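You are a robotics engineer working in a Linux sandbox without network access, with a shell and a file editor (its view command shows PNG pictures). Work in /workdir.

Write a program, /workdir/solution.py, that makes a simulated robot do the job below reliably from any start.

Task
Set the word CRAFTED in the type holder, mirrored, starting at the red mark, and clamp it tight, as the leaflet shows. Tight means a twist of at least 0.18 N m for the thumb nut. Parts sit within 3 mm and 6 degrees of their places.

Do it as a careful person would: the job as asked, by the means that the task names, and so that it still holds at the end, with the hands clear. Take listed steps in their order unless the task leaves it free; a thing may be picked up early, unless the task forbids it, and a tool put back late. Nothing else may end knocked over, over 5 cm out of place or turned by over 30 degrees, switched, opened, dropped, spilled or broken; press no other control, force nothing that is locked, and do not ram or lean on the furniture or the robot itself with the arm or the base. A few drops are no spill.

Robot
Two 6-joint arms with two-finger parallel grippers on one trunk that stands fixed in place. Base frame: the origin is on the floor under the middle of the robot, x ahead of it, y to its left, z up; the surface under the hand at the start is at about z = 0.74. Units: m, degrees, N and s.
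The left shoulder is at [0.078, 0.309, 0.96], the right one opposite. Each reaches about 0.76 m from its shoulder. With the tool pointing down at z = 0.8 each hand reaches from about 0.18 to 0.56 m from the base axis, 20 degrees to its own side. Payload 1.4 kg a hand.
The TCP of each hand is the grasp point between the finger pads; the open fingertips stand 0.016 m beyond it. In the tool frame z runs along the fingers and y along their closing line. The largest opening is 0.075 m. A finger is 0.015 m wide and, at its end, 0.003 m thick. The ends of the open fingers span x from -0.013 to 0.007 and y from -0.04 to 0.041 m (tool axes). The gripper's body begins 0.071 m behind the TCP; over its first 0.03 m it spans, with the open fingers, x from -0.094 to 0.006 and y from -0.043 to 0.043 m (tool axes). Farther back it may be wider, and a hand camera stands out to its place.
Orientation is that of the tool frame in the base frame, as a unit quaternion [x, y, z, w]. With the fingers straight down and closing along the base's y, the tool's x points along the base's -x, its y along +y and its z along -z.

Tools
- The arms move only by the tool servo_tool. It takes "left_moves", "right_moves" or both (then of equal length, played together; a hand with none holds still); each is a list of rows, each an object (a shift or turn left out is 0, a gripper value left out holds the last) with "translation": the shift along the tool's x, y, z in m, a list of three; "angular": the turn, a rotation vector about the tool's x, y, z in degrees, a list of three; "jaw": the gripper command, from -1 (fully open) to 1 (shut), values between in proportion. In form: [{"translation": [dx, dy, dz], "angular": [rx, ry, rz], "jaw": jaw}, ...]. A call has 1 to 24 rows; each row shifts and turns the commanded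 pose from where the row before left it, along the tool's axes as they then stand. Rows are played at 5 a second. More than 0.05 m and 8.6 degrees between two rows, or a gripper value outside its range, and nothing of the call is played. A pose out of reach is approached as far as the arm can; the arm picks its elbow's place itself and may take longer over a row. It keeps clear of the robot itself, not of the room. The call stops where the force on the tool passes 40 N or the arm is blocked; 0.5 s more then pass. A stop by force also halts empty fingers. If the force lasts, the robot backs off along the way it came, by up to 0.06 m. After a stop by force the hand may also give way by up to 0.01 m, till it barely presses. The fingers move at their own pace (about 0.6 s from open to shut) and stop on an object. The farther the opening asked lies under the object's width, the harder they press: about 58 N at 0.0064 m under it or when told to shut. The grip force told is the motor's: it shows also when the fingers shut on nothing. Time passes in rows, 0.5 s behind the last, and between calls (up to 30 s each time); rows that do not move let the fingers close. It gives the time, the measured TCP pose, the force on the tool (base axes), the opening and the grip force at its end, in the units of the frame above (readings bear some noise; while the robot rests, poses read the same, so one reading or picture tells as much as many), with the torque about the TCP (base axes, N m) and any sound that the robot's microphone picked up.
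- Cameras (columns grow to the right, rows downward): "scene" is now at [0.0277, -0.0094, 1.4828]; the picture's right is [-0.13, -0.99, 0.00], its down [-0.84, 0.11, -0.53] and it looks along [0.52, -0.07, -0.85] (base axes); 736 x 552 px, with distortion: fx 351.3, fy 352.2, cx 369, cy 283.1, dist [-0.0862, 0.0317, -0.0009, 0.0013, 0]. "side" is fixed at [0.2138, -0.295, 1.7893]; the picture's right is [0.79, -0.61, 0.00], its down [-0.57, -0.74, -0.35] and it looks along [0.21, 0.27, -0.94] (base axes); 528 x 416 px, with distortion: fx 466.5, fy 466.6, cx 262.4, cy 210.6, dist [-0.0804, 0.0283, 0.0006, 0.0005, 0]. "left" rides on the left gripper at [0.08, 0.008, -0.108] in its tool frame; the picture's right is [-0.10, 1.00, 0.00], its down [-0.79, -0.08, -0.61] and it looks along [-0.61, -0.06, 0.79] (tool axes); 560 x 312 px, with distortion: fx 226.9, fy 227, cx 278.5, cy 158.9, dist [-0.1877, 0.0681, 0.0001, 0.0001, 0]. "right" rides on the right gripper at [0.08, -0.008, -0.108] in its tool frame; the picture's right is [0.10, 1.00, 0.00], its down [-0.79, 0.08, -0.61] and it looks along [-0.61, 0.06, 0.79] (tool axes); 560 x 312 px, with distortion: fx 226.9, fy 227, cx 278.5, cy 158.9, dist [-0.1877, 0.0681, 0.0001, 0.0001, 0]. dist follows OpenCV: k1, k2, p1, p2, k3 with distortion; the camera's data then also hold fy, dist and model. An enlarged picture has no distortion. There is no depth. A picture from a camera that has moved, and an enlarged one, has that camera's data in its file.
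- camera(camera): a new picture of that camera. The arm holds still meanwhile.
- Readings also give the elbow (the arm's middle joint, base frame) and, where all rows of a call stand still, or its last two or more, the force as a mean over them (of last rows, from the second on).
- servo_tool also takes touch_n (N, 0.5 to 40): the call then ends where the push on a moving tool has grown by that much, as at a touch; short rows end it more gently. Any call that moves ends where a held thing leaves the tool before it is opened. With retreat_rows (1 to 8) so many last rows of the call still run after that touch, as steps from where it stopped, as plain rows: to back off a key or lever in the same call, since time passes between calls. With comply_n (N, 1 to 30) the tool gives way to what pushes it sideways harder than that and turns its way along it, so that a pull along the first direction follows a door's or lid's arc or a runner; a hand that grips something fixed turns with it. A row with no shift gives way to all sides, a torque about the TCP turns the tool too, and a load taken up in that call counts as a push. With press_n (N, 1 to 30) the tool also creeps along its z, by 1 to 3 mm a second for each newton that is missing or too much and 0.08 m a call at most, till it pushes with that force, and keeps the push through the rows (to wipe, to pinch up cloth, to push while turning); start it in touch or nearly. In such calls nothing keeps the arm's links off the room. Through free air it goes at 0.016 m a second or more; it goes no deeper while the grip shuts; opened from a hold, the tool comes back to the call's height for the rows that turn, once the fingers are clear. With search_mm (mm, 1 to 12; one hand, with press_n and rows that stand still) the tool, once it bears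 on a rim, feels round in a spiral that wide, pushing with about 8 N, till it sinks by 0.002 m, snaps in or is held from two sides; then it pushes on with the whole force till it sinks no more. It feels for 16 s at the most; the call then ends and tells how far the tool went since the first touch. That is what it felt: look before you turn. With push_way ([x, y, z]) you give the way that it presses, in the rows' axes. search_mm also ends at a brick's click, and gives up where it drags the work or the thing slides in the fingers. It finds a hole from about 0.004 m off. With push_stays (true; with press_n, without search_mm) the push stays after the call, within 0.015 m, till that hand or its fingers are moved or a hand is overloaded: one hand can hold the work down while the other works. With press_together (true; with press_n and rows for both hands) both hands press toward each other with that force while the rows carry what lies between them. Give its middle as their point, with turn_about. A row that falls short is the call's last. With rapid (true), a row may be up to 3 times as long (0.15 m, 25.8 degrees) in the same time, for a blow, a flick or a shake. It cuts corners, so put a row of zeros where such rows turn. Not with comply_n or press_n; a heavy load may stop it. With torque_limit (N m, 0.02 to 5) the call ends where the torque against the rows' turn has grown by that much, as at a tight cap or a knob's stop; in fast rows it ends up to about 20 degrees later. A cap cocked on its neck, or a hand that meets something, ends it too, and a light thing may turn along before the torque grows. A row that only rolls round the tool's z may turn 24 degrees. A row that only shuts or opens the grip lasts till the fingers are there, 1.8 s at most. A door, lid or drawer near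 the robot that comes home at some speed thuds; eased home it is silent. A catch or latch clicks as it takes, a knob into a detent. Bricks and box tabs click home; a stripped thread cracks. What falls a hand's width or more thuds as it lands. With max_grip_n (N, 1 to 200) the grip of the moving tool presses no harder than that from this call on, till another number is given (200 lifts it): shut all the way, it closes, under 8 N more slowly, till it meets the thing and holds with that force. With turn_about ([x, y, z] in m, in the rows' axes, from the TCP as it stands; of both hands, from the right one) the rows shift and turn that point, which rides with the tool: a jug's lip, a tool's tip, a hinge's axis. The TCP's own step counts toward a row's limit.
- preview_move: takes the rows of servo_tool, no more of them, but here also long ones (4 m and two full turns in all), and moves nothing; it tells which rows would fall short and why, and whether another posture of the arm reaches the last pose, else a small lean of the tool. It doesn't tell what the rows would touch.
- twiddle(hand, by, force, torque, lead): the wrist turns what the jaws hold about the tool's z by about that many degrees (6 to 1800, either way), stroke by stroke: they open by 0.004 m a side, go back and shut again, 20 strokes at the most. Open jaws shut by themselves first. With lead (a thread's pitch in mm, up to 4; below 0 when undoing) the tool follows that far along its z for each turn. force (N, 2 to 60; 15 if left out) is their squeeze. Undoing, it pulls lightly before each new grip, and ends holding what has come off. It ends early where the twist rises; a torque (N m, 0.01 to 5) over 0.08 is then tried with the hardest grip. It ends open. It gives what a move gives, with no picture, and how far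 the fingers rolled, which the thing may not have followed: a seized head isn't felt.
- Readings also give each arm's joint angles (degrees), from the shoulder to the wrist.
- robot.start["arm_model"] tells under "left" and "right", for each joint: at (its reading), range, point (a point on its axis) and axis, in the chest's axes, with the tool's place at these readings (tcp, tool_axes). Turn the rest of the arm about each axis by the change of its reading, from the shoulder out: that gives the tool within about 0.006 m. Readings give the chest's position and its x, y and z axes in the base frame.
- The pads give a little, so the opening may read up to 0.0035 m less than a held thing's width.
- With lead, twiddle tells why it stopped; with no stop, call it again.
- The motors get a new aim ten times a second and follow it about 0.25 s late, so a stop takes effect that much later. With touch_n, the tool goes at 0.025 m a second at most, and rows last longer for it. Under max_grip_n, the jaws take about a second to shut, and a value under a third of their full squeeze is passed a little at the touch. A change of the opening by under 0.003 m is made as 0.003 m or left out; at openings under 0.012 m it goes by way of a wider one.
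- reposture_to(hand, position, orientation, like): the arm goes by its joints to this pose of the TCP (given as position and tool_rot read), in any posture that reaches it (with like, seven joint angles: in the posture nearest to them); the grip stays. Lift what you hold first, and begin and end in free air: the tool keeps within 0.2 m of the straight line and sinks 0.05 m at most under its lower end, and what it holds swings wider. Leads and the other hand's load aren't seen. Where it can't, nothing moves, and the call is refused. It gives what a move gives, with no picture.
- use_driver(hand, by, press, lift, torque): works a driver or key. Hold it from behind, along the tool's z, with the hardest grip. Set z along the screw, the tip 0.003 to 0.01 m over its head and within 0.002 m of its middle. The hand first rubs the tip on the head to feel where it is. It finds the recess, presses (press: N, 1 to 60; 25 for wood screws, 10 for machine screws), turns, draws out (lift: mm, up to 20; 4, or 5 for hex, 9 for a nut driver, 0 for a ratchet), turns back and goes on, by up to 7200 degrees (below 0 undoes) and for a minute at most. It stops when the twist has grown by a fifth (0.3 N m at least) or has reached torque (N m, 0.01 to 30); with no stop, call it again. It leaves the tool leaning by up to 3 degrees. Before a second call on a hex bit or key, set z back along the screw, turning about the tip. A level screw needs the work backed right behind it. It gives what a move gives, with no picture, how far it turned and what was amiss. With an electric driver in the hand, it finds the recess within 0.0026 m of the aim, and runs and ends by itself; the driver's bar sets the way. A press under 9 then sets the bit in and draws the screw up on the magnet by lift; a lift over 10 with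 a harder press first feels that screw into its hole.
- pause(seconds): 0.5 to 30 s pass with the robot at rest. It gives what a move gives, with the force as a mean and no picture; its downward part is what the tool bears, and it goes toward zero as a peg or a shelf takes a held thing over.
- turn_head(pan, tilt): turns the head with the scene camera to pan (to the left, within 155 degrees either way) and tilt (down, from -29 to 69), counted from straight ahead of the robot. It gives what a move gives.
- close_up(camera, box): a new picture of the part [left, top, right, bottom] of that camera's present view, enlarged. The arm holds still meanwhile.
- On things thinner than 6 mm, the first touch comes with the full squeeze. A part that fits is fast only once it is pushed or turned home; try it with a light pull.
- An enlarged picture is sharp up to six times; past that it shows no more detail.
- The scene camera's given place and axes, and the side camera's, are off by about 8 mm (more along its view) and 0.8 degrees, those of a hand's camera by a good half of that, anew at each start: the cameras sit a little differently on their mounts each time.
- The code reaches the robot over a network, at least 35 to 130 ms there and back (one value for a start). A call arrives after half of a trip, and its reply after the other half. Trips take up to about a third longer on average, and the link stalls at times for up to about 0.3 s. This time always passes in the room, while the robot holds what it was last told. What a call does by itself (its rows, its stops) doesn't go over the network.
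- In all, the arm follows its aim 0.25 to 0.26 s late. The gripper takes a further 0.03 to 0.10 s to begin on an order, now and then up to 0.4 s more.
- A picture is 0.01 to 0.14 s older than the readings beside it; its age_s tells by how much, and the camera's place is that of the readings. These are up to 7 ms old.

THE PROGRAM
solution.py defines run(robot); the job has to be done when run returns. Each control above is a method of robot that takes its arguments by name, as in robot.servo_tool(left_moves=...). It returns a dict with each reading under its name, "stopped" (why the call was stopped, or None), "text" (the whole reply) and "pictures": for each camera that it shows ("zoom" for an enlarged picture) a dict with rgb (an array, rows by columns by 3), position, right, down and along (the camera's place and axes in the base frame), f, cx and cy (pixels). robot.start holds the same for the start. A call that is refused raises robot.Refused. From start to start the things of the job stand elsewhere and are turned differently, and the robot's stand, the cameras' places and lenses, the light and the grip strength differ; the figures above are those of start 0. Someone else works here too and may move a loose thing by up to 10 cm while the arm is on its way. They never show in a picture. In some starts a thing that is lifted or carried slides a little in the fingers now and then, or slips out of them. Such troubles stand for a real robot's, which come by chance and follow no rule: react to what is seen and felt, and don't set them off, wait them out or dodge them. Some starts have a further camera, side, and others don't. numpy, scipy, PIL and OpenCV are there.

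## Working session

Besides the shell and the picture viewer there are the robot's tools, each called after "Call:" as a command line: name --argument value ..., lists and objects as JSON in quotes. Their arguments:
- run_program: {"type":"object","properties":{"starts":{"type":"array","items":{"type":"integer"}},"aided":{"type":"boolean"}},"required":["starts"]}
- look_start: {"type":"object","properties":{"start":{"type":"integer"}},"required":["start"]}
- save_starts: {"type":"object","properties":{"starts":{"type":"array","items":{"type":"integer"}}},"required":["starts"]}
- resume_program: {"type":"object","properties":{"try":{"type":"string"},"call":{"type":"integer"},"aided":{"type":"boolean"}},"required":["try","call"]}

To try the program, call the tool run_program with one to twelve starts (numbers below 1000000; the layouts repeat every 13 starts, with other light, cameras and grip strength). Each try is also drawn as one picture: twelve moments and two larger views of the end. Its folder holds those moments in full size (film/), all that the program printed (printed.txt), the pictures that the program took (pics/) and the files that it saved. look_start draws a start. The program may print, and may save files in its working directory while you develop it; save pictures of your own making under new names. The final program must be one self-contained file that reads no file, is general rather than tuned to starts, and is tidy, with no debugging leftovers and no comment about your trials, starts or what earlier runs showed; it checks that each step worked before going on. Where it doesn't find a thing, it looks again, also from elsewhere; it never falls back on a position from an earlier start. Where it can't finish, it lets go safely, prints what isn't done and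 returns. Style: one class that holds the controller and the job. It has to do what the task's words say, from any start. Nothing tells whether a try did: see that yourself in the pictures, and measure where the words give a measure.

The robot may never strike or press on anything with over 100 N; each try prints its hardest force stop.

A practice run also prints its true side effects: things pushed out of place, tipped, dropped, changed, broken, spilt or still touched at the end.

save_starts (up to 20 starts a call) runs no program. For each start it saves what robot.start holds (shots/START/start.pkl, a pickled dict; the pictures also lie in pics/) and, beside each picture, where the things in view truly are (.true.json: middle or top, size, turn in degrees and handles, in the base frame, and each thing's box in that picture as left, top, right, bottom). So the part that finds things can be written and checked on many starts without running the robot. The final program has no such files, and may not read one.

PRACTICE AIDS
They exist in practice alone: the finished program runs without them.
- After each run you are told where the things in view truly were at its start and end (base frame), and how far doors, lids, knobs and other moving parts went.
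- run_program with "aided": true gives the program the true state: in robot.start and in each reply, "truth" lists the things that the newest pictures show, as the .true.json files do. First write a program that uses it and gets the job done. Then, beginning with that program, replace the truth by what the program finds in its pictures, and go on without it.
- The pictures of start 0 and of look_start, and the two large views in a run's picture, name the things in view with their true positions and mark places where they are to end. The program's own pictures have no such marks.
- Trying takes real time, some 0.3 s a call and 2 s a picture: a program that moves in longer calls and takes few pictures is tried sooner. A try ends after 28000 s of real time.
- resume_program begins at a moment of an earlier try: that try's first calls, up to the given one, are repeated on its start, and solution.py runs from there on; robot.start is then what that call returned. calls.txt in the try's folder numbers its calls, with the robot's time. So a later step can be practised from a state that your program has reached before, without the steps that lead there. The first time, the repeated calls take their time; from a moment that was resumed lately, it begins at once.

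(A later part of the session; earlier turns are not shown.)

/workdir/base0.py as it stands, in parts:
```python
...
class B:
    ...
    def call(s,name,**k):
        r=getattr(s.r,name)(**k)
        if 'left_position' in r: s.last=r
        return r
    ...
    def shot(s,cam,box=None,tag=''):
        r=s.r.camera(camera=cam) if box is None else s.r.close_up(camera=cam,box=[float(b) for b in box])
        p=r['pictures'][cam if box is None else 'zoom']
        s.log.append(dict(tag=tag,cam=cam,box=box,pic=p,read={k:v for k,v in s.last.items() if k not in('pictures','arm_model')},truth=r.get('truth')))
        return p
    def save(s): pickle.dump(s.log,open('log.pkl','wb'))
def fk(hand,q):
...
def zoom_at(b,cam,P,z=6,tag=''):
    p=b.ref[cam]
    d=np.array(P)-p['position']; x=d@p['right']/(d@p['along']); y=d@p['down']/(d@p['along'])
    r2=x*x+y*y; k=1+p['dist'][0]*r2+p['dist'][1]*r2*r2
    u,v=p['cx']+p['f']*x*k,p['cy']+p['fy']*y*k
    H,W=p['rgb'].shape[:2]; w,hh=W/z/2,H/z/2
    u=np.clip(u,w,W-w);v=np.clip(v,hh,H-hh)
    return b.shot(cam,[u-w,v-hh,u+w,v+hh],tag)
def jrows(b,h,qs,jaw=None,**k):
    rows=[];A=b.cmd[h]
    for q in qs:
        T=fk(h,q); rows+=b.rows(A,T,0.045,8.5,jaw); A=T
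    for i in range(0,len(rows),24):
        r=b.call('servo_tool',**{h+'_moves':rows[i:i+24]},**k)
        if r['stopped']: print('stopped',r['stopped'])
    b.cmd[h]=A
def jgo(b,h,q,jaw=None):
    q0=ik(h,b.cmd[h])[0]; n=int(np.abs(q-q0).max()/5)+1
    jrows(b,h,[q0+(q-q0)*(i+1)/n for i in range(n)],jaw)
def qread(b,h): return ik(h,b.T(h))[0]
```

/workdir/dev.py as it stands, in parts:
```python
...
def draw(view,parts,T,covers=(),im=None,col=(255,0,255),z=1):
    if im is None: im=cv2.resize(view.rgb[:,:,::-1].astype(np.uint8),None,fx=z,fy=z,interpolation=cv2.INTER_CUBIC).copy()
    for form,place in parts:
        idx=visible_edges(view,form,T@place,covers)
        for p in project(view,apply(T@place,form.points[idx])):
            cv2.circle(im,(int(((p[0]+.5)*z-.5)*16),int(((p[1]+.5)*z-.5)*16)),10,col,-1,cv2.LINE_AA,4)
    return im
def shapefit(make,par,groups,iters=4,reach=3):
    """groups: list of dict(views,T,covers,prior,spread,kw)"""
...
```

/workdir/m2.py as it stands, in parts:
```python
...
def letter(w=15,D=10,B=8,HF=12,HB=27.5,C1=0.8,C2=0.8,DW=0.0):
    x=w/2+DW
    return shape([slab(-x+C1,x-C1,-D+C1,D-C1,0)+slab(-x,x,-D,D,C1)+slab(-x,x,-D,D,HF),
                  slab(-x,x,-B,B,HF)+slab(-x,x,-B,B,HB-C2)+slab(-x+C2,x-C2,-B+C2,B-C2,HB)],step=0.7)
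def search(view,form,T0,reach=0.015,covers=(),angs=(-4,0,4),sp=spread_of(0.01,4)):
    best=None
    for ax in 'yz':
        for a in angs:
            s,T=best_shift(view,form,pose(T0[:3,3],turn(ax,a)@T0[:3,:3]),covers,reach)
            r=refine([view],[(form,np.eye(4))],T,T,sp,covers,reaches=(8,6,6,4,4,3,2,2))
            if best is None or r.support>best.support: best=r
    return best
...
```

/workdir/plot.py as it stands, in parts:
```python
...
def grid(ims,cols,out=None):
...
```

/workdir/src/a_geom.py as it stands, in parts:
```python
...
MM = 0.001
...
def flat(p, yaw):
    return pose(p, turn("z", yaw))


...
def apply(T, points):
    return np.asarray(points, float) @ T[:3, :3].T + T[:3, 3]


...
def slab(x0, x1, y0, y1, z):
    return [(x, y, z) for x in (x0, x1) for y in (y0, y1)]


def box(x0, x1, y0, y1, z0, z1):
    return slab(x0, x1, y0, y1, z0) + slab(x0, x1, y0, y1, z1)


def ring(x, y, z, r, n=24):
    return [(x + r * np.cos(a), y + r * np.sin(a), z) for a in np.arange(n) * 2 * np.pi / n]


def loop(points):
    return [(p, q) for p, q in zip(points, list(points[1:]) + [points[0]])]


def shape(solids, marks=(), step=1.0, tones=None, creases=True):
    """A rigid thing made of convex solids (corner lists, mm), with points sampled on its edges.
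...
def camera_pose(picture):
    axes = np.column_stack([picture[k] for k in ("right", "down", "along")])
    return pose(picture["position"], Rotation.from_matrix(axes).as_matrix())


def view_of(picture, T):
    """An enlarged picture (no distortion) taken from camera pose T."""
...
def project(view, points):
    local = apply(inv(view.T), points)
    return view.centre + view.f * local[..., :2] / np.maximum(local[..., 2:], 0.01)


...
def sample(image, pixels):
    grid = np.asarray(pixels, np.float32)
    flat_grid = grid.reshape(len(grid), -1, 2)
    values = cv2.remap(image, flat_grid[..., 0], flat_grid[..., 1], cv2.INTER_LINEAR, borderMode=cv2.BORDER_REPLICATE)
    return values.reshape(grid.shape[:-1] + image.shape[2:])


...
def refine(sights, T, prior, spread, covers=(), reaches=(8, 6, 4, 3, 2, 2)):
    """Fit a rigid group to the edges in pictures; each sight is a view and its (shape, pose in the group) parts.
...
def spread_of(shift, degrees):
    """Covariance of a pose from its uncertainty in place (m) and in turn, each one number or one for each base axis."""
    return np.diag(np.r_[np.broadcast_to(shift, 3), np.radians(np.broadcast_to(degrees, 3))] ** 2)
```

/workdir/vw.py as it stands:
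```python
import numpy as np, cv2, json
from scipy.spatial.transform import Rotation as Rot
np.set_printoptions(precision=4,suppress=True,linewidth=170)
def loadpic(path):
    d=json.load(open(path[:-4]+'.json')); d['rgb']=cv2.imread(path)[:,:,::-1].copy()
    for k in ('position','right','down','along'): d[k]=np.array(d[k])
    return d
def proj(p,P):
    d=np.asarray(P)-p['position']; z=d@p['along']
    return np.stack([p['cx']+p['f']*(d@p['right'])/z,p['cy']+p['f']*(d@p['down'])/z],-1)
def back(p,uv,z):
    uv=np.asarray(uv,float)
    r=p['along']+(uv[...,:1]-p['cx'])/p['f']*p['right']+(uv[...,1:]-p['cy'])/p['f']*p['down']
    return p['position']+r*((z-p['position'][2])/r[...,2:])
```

View /workdir/pics/m.png

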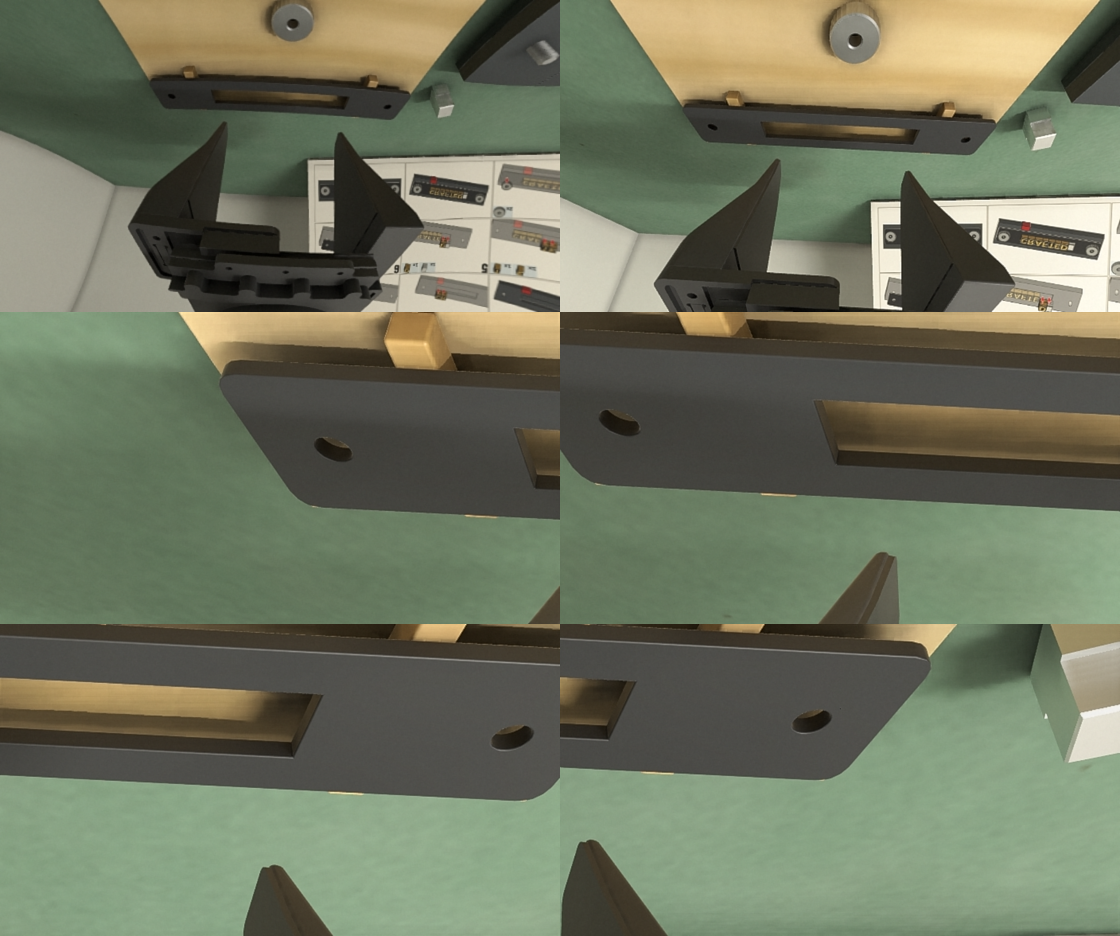

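```bash
cd /workdir; cat > m6.py <<'EOF'
from dev import *
from vw import loadpic
from m2 import search
def arc(x,y,r,a0,n=5): return [(x+r*np.cos(a),y+r*np.sin(a)) for a in np.radians(a0+np.linspace(0,90,n))]
def plate(L=112,W=19,H=4,R=5,WL=58.5,WW=8.7,HX=97.5,HR=3.5):
    sol=[box(-WL,WL,s*WW,s*W,0,H) for s in(-1,1)]
    for s in(-1,1):
        out=[(WL,-W),(WL,W)]+arc(L-R,W-R,R,0)+arc(L-R,R-W,R,-90)
        sol.append([(s*x,y,z) for x,y in out for z in(0,H)])
    return shape(sol,loop(ring(HX,0,H,HR,20))+loop(ring(-HX,0,H,HR,20)),step=1.5)
def nut(R=13,H=11,C=0.8,HR=3):
    return shape([ring(0,0,0,R-C,48)+ring(0,0,C,R,48)+ring(0,0,H-C,R,48)+ring(0,0,H,R-C,48)],loop(ring(0,0,H,HR,20)),step=1.0)
def spacer(X=6,D=10,B=8,HF=12,HB=25,C1=1.0,C2=0.8):
    x=X
    return shape([slab(-x+C1,x-C1,-D+C1,D-C1,0)+slab(-x,x,-D,D,C1)+slab(-x,x,-D,D,HF),
                  slab(-x,x,-B,B,HF)+slab(-x,x,-B,B,HB-C2)+slab(-x+C2,x-C2,-B+C2,B-C2,HB)],step=0.7)
if __name__=='__main__':
    log=pickle.load(open('runs/004_start2/log.pkl','rb'));I=np.eye(4)
    V=lambda i:view_of(log[i]['pic'],camera_pose(log[i]['pic']))
    views=[V(i) for i in(16,17,18,19,20)];T0=flat([0.575,-0.235,0.754],-90)
    r=search(views[0],plate(),T0,0.025); r=refine([(v,[(plate(),I)]) for v in views],r.T,T0,spread_of(0.02,5),reaches=(16,12,10,8,6,4,3,2,2));print(r.support)
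    groups=[dict(views=views,T=r.T,spread=spread_of(0.02,5))]
    v=view_of(p:=loadpic('runs/002_start2/pics/009_zoom.png'),camera_pose(p)); r=search(v,plate(),T0,0.02,angs=(0,));groups.append(dict(views=[v],T=r.T,spread=spread_of(0.02,5)))
    par=dict(L=112,H=4,R=5,WL=58.5,WW=8.7,HX=97.5,HR=3.5)
    par=shapefit(plate,par,groups,4,6);par=shapefit(plate,par,groups,4,3)
    ims=[draw(v,[(plate(**par),I)],groups[0]['T']) for v in views[1::3]]
    v=V(8);T0=flat([0.43,-0.024,0.74],0); r=search(v,nut(),T0,0.02);g=[dict(views=[v],T=r.T,spread=spread_of(0.02,5))]
    v=V(16);T0=flat([0.505,-0.23,0.746],0); r=search(v,nut(),T0,0.02);g+=[dict(views=[v],T=r.T,spread=spread_of(0.02,5))]
    par=dict(H=11,C=0.8,HR=3);par=shapefit(nut,par,g,4,5);par=shapefit(nut,par,g,4,3); ims.append(draw(g[0]['views'][0],[(nut(**par),I)],g[0]['T']));ims.append(log[8]['pic']['rgb'][:,:,::-1])
    v=V(7);T0=flat([0.566,-0.086,0.74],-63); r=search(v,spacer(),T0,0.02);g=[dict(views=[v],T=r.T,spread=spread_of(0.02,5))]
    par=dict(X=6,B=8,HF=12,HB=25,C2=0.8);par=shapefit(spacer,par,g,4,5);par=shapefit(spacer,par,g,4,3); ims.append(draw(g[0]['views'][0],[(spacer(**par),I)],g[0]['T']));ims.append(log[7]['pic']['rgb'][:,:,::-1])
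    grid(ims,2,'pics/m.png')
EOF
python3 m6.py
```

```text
Traceback (most recent call last):
  File "/workdir/m6.py", line 21, in <module>
    r=search(views[0],plate(),T0,0.025); r=refine([(v,[(plate(),I)]) for v in views],r.T,T0,spread_of(0.02,5),reaches=(16,12,10,8,6,4,3,2,2));print(r.support)
  File "/workdir/m2.py", line 13, in search
    r=refine([view],[(form,np.eye(4))],T,T,sp,covers,reaches=(8,6,6,4,4,3,2,2))
TypeError: refine() got multiple values for argument 'reaches'
```

View /workdir/pics/m.png

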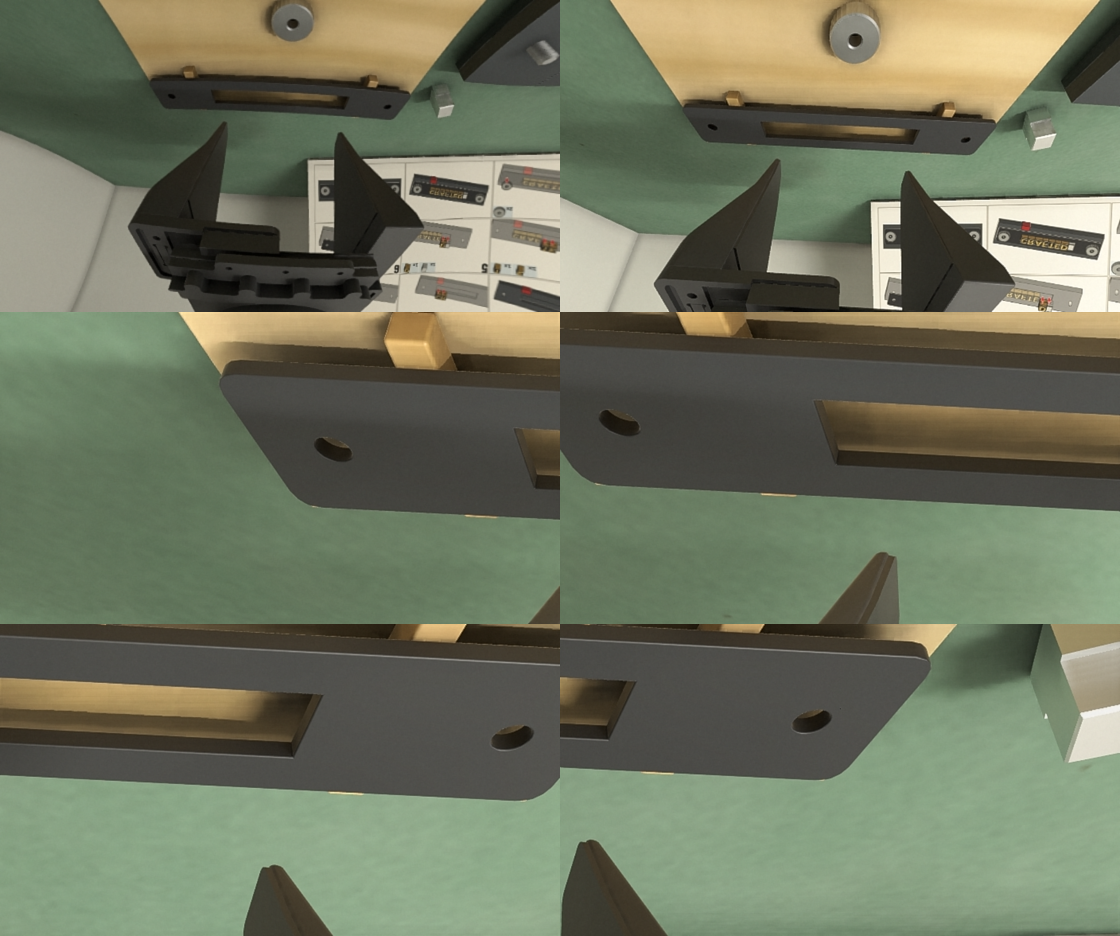

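```bash
cd /workdir; sed -i 's/r=refine(\[view\],\[(form,np.eye(4))\],T,T,sp/r=refine([(view,[(form,np.eye(4))])],T,T,sp/' m2.py; python3 m6.py
```

```text
0.7625691479871414
{'L': (110.81, 0.35), 'H': (3.63, 0.03), 'R': (5.2, 0.13), 'WL': (58.31, 0.19), 'WW': (8.84, 0.02), 'HX': (96.1, 0.3), 'HR': (3.38, 0.03)} [0.86, 0.84]
{'L': (111.65, 0.36), 'H': (3.65, 0.03), 'R': (5.16, 0.13), 'WL': (58.74, 0.19), 'WW': (8.86, 0.02), 'HX': (96.8, 0.31), 'HR': (3.4, 0.03)} [0.86, 0.84]
{'H': (11.36, 0.5), 'C': (0.39, 0.03), 'HR': (3.24, 0.12)} [0.81, 0.75]
{'H': (10.69, 0.49), 'C': (0.35, 0.02), 'HR': (3.23, 0.13)} [0.88, 0.76]
{'X': (6.08, 0.04), 'B': (8.18, 0.05), 'HF': (11.94, 0.11), 'HB': (25.1, 0.19), 'C2': (0.63, 0.04)} [0.47]
{'X': (6.1, 0.05), 'B': (8.12, 0.05), 'HF': (11.98, 0.12), 'HB': (25.22, 0.21), 'C2': (0.59, 0.04)} [0.47]
```

View /workdir/pics/m.png

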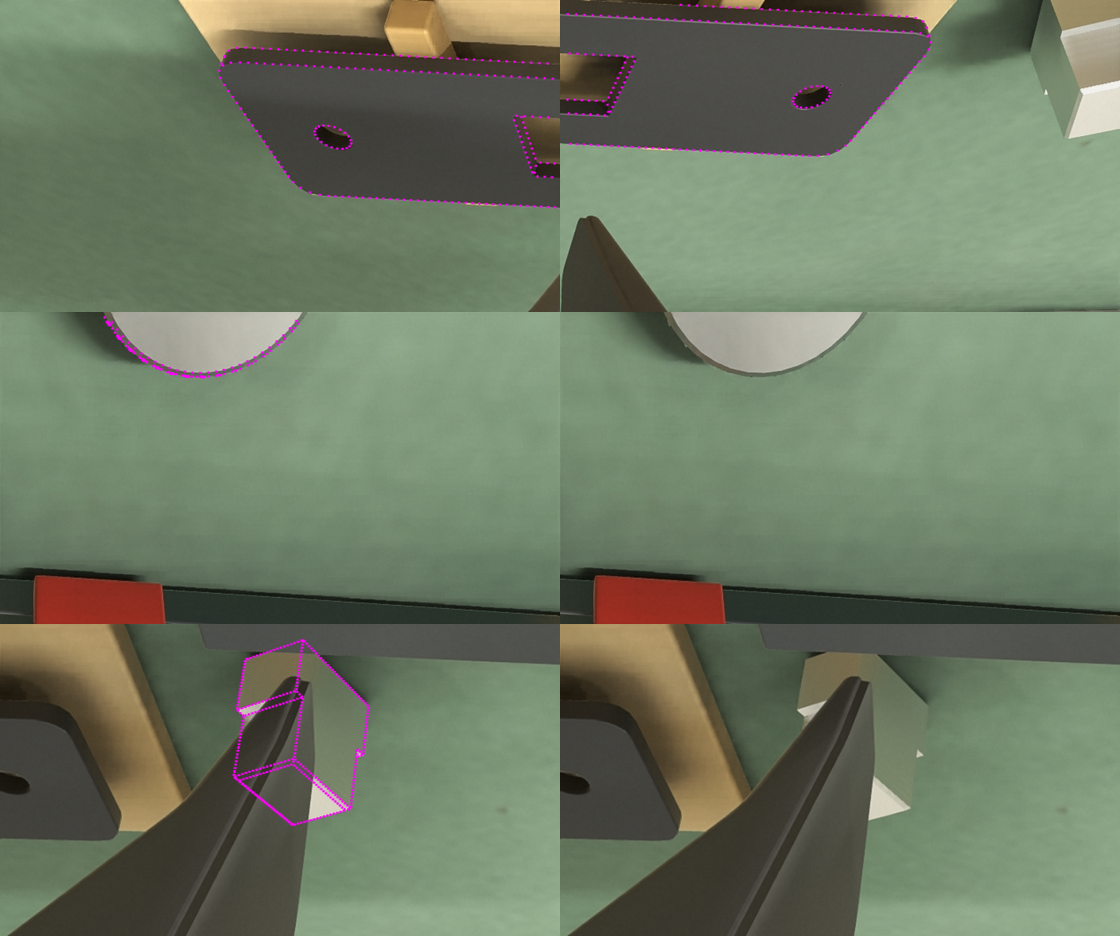

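```bash
cd /workdir; cat > m7.py <<'EOF'
from dev import *
from m2 import search,letter
log=pickle.load(open('runs/004_start2/log.pkl','rb'));I=np.eye(4)
log5=pickle.load(open('runs/005_start2/log.pkl','rb'))
L=[l for l in log if l['tag'] in('l0','l1','l2','l3') and l['box'] is not None][:7]+[log5[25]]
info=[('C',15,[0.519,0.34,0.746],-93),('E',13,[0.485,0.327,0.746],22),('G',16,[0.512,0.278,0.746],-102),('P',13,[0.459,0.285,0.746],81),('T',14,[0.498,0.18,0.746],-8),('D',16,[0.573,0.21,0.746],172),('F',12,[0.563,0.14,0.74],61),('R',15,[0.691,0.289,0.74],-115)]
ims=[];G=[]
kw=dict(HB=27,C1=1.0)
for l,(n,w,p,yaw) in zip(L,info):
    v=view_of(l['pic'],camera_pose(l['pic']));r=search(v,letter(w,**kw),flat(p,yaw),0.02)
    g=[dict(views=[v],T=r.T,spread=spread_of(0.02,5),kw=dict(w=w,**kw))]
    print(n,end=' ');par=shapefit(letter,dict(DW=0.0),g,4,4)
    T=g[0]['T'];G.append((n,v,T))
    x,y=np.meshgrid(np.arange(-10,10,0.05),np.arange(9,-9,-0.05))
    im=sample(v.rgb,project(v,apply(T,np.stack([x,y,x*0+30],-1)*MM)))[:,:,::-1].astype(np.uint8).copy()
    for k in range(-8,9,2):
        for j in range(-8,9,2): cv2.circle(im,(200+20*k,180-20*j),2 if k*j else 3,(255,0,255),-1)
    ims.append(im)
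grid(ims,4,'pics/m.png'); pickle.dump(G,open('gl.pkl','wb'))
EOF
python3 m7.py
```

```text
C {'DW': (-0.17, 0.03)} [0.73]
E {'DW': (-0.28, 0.03)} [0.73]
G {'DW': (0.05, 0.03)} [0.69]
P {'DW': (0.2, 0.02)} [0.72]
T {'DW': (0.28, 0.04)} [0.81]
D {'DW': (0.08, 0.08)} [0.86]
F {'DW': (-0.01, 0.03)} [0.8]
R {'DW': (0.07, 0.02)} [0.73]
```

View /workdir/pics/m.png

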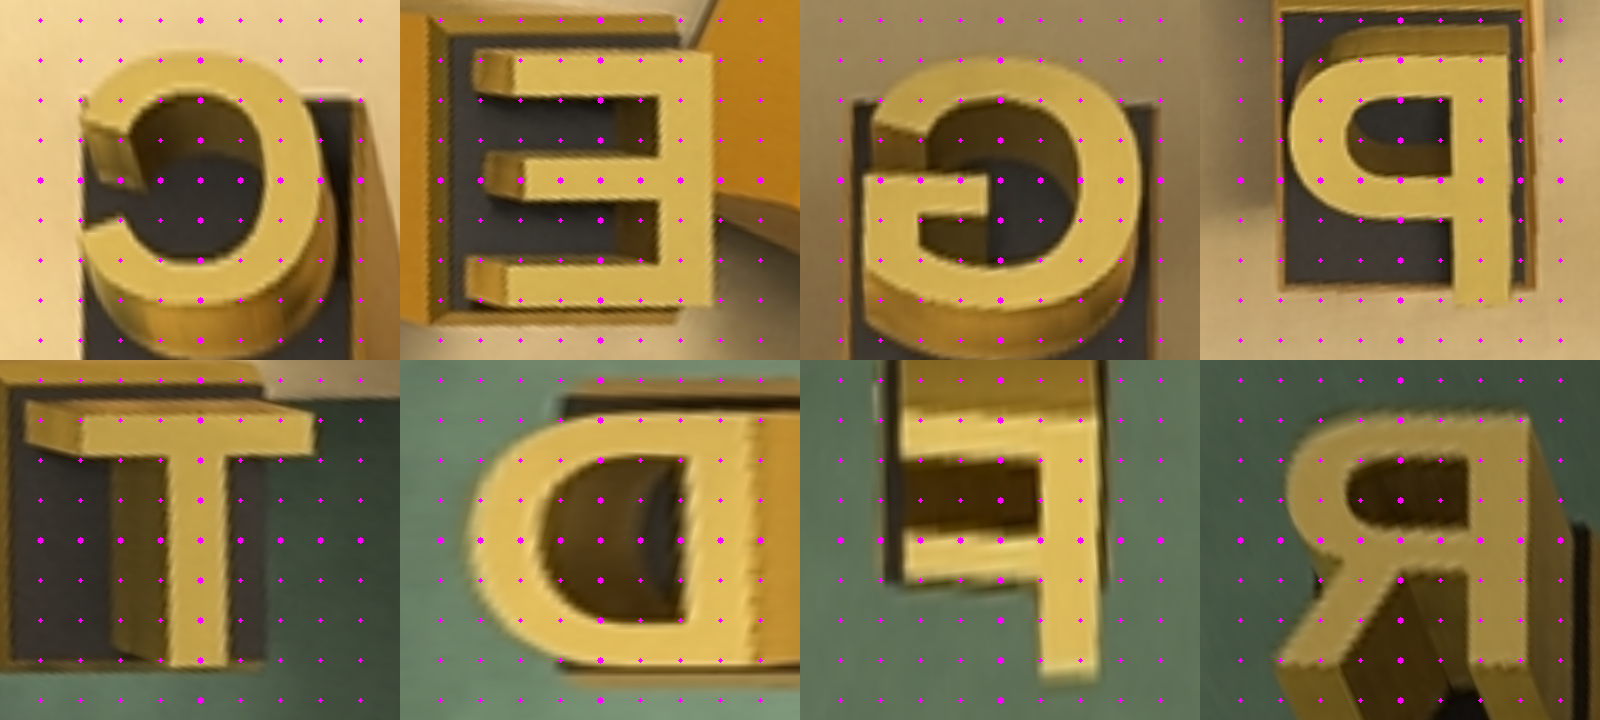

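```bash
cd /workdir; cat > v2.py <<'EOF'
from dev import *
log=pickle.load(open('runs/004_start2/log.pkl','rb'))
for i in(15,17,20):
    p=log[i]['pic'];print({k:v for k,v in p.items() if k!='rgb'})
print(log[15]['read'])
for i in range(0,13,3):
    d=pickle.load(open(f'shots/{i}/start.pkl','rb'))
    print(i,d['chest position'],d['head pan, tilt'],d['left_position'],d['right_position'],list(d['pictures']),d['pictures']['scene']['position'],d['pictures']['scene']['rgb'].shape,d['pictures']['left']['rgb'].shape,d['pictures']['left']['f'])
print(d.keys()); print(d['arm_model']['right'])
EOF
python3 v2.py
```

```text
{'position': array([ 0.4329, -0.2415,  0.8809]), 'right': array([-0.0786,  0.996 , -0.0439]), 'down': array([0.4746, 0.076 , 0.8769]), 'along': array([ 0.8766,  0.0481, -0.4787]), 'f': 226.9, 'cx': 278.5, 'cy': 158.9, 'fy': 227.0, 'dist': array([-0.1877,  0.0681,  0.0001,  0.0001,  0.    ]), 'model': 'radial', 'age_s': 0.028}
{'position': array([ 0.433 , -0.2415,  0.8809]), 'right': array([-0.0785,  0.996 , -0.0439]), 'down': array([0.4742, 0.076 , 0.8771]), 'along': array([ 0.8768,  0.0481, -0.4784]), 'f': 953.8, 'cx': 809.7, 'cy': 417.5, 'age_s': 0.029}
{'position': array([ 0.4331, -0.2415,  0.8809]), 'right': array([-0.0785,  0.996 , -0.0439]), 'down': array([0.4741, 0.076 , 0.8772]), 'along': array([ 0.8769,  0.048 , -0.4782]), 'f': 968.8, 'cx': -239.5, 'cy': 332.1, 'age_s': 0.043}
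{'stopped': None, 'text': "t: 248.9\nleft_position: [0.2354, 0.4897, 0.9589]\nleft_tool_rot: [-0.007, 1.0, -0.001, -0.015]\nleft_ft_force: [0.0, 0.0, -0.6]\nleft_mean force: [0.28, 0.06, 0.05]\nleft_torque: [0.02, 0.0, 0.03]\nleft_gripper_width: 0.075\nleft_gripper_force: 0.1\nleft_joint angles: [-40.3, 5.5, 0.0, 103.9, 72.0, 91.0, -39.5]\nleft_elbow: [0.095, 0.3291, 1.2231]\nright_position: [0.5496, -0.2354, 0.8146]\nright_tool_rot: [0.005, 0.979, -0.003, 0.205]\nright_ft_force: [-7.7, -0.4, 0.5]\nright_mean force: [-7.24, -0.73, 0.58]\nright_torque: [-0.04, 0.12, -0.07]\nright_gripper_width: 0.075\nright_gripper_force: 0.0\nright_joint angles: [8.0, 44.4, 0.0, 81.7, 30.4, 93.7, 7.8]\nright_elbow: [0.2629, -0.271, 1.149]\nright joints allow a turn about the tool's z of: [110.0, -130.0]\nchest position: [0.0, -0.0, 0.96]\nchest axes: [[1.0, 0.0, 0.0], [0.0, 1.0, 0.0], [0.0, 0.0, 1.0]]\nhead pan, tilt: [3.4, 61.4]", 't': 248.9, 'left_position': [0.2354, 0.4897, 0.9589], 'left_tool_rot': [-0.007, 1.0, -0.001, -0.015], 'left_ft_force': [0.0, 0.0, -0.6], 'left_mean force': [0.28, 0.06, 0.05], 'left_torque': [0.02, 0.0, 0.03], 'left_gripper_width': 0.075, 'left_gripper_force': 0.1, 'left_joint angles': [-40.3, 5.5, 0.0, 103.9, 72.0, 91.0, -39.5], 'left_elbow': [0.095, 0.3291, 1.2231], 'right_position': [0.5496, -0.2354, 0.8146], 'right_tool_rot': [0.005, 0.979, -0.003, 0.205], 'right_ft_force': [-7.7, -0.4, 0.5], 'right_mean force': [-7.24, -0.73, 0.58], 'right_torque': [-0.04, 0.12, -0.07], 'right_gripper_width': 0.075, 'right_gripper_force': 0.0, 'right_joint angles': [8.0, 44.4, 0.0, 81.7, 30.4, 93.7, 7.8], 'right_elbow': [0.2629, -0.271, 1.149], "right joints allow a turn about the tool's z of": [110.0, -130.0], 'chest position': [0.0, -0.0, 0.96], 'chest axes': [[1.0, 0.0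, 0.0], [0.0, 1.0, 0.0], [0.0, 0.0, 1.0]], 'head pan, tilt': [3.4, 61.4]}
0 [0.0, -0.0001, 0.96] [-7.3, 58.2] [0.2742, 0.4401, 0.9586] [0.3313, -0.2163, 0.9607] ['scene', 'right', 'left', 'side'] [ 0.0277 -0.0094  1.4828] (552, 736, 3) (312, 560, 3) 226.9
3 [0.0, 0.0, 0.96] [-11.2, 58.8] [0.2985, 0.3963, 0.9578] [0.3134, -0.2423, 1.0085] ['scene', 'right', 'left', 'side'] [ 0.0261 -0.0143  1.482 ] (552, 736, 3) (312, 560, 3) 226.9
6 [-0.0001, 0.0001, 0.96] [-0.7, 53.3] [0.2691, 0.4523, 0.9567] [0.3533, -0.1772, 0.961] ['scene', 'right', 'left', 'side'] [ 0.0341 -0.0009  1.4893] (552, 736, 3) (312, 560, 3) 226.9
9 [0.0002, -0.0001, 0.96] [2.9, 59.0] [0.3707, 0.2211, 0.9609] [0.3118, -0.1168, 0.962] ['scene', 'right', 'left', 'side'] [0.027  0.0038 1.4817] (552, 736, 3) (312, 560, 3) 226.9
12 [0.0001, -0.0, 0.9598] [0.0, 58.3] [0.2743, 0.4493, 1.0076] [0.2927, -0.1621, 1.0086] ['scene', 'right', 'left', 'side'] [0.0281 0.     1.4827] (552, 736, 3) (312, 560, 3) 226.9
dict_keys(['stopped', 'text', 't', 'left_position', 'left_tool_rot', 'left_ft_force', 'left_torque', 'left_gripper_width', 'left_gripper_force', 'left_joint angles', 'left_elbow', 'right_position', 'right_tool_rot', 'right_ft_force', 'right_torque', 'right_gripper_width', 'right_gripper_force', 'right_joint angles', 'right_elbow', 'chest position', 'chest axes', 'head pan, tilt', 'pictures', 'arm_model'])
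{'at': [26.21, 7.64, 0.0, 89.81, 81.71, 89.41, 25.63], 'range': [[-148.0, 173.0], [-88.0, 118.0], [0.0, 0.0], [2.0, 175.0], [-88.0, 88.0], [2.0, 178.0], [-118.0, 118.0]], 'point': [[0.06, -0.3, -0.0409], [0.0779, -0.2911, 0.0], [0.0779, -0.2911, 0.0], [0.1094, -0.2756, 0.2617], [0.3343, -0.1649, 0.2894], [0.3708, -0.147, 0.216], [0.3356, -0.1639, 0.1801]], 'axis': [[0.0, 0.0, 1.0], [-0.4417, 0.8972, 0.0], [0.0, 0.0, 0.0], [-0.4417, 0.8972, 0.0], [-0.4417, 0.8972, 0.0], [-0.8971, -0.4417, -0.0146], [0.0086, 0.0156, -0.9998]], 'slides': [False, False, False, False, False, False, False], 'tcp': [0.2928, -0.1623, 0.0487], 'tool_axes': [[-0.9999, -0.0101, -0.0088], [-0.0103, 0.9998, 0.0155], [0.0086, 0.0156, -0.9998]]}
```

```bash
cd /workdir; cat > exp.py <<'EOF'
def run(robot):
    b=B(robot); b.ref={}; rec=[]
    for h,sg in(('right',-1),('left',1)):
        for q in([sg*30,10,115,50,0,0],[sg*10,28,80,45,20,-70],[sg*5,48,48,20,-10,20]):
            q=np.array(q,float)
            for s in(np.array([1,1,1,-1,1,1.]),-np.array([1,1,1,-1,1,1.])):
                D=s*[2.2,6,3.5,5,4,3.5]
                jgo(b,h,q-D); jrows(b,h,[q-D*(1-(i+1)/8) for i in range(8)])
                rec.append(np.r_[sg,0,s,q,qread(b,h)])
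        for q3 in(36,30,26,22,18):
            q=np.array([sg*5,72-q3/2,q3,15,0,0.]); jgo(b,h,q)
            rec.append(np.r_[sg,1,np.zeros(6),q,qread(b,h)])
        if h=='left': print(b.last['text'][-300:])
        jgo(b,h,np.array([sg*5,20,90,60,0,0.]));jgo(b,h,np.array([sg*70,0,110,70,0,0.]))
    np.save('rec.npy',np.array(rec))
    b.call('turn_head',pan=0,tilt=56)
    b.ref['scene']=b.shot('scene',tag='full')
    b.shot('scene',[120,80,660,485],tag='over')
    for i in range(5):
        for j in range(3):
            u,v=150+i*102,190+j*72
            b.shot('scene',[u-10,v,u-10+736/6,v+92],tag='tile')
    for n in('type holder','clamp plate'):
        zoom_at(b,'scene',[t for t in b.log[0]['truth'] if t['name']==n][0]['centre'],5.5,n)
    b.save()
EOF
cat base0.py exp.py > solution.py; python3 -c "
from base0 import *
for q in([30,10,115,50,0,0],[10,28,80,45,20,-70],[5,48,48,20,-10,20],[5,54,36,15,0,0],[5,63,18,15,0,0],[5,20,90,60,0,0],[70,0,110,70,0,0]): print(fk('left',np.array(q,float))[:3,3])"
```

```text
[0.3009 0.4391 0.8854]
[0.5425 0.4034 0.9498]
[0.7228 0.3439 1.0282]
[0.7567 0.361  1.0705]
[0.7795 0.3629 1.1086]
[0.4181 0.3313 0.9364]
[0.1376 0.5131 0.9563]
```

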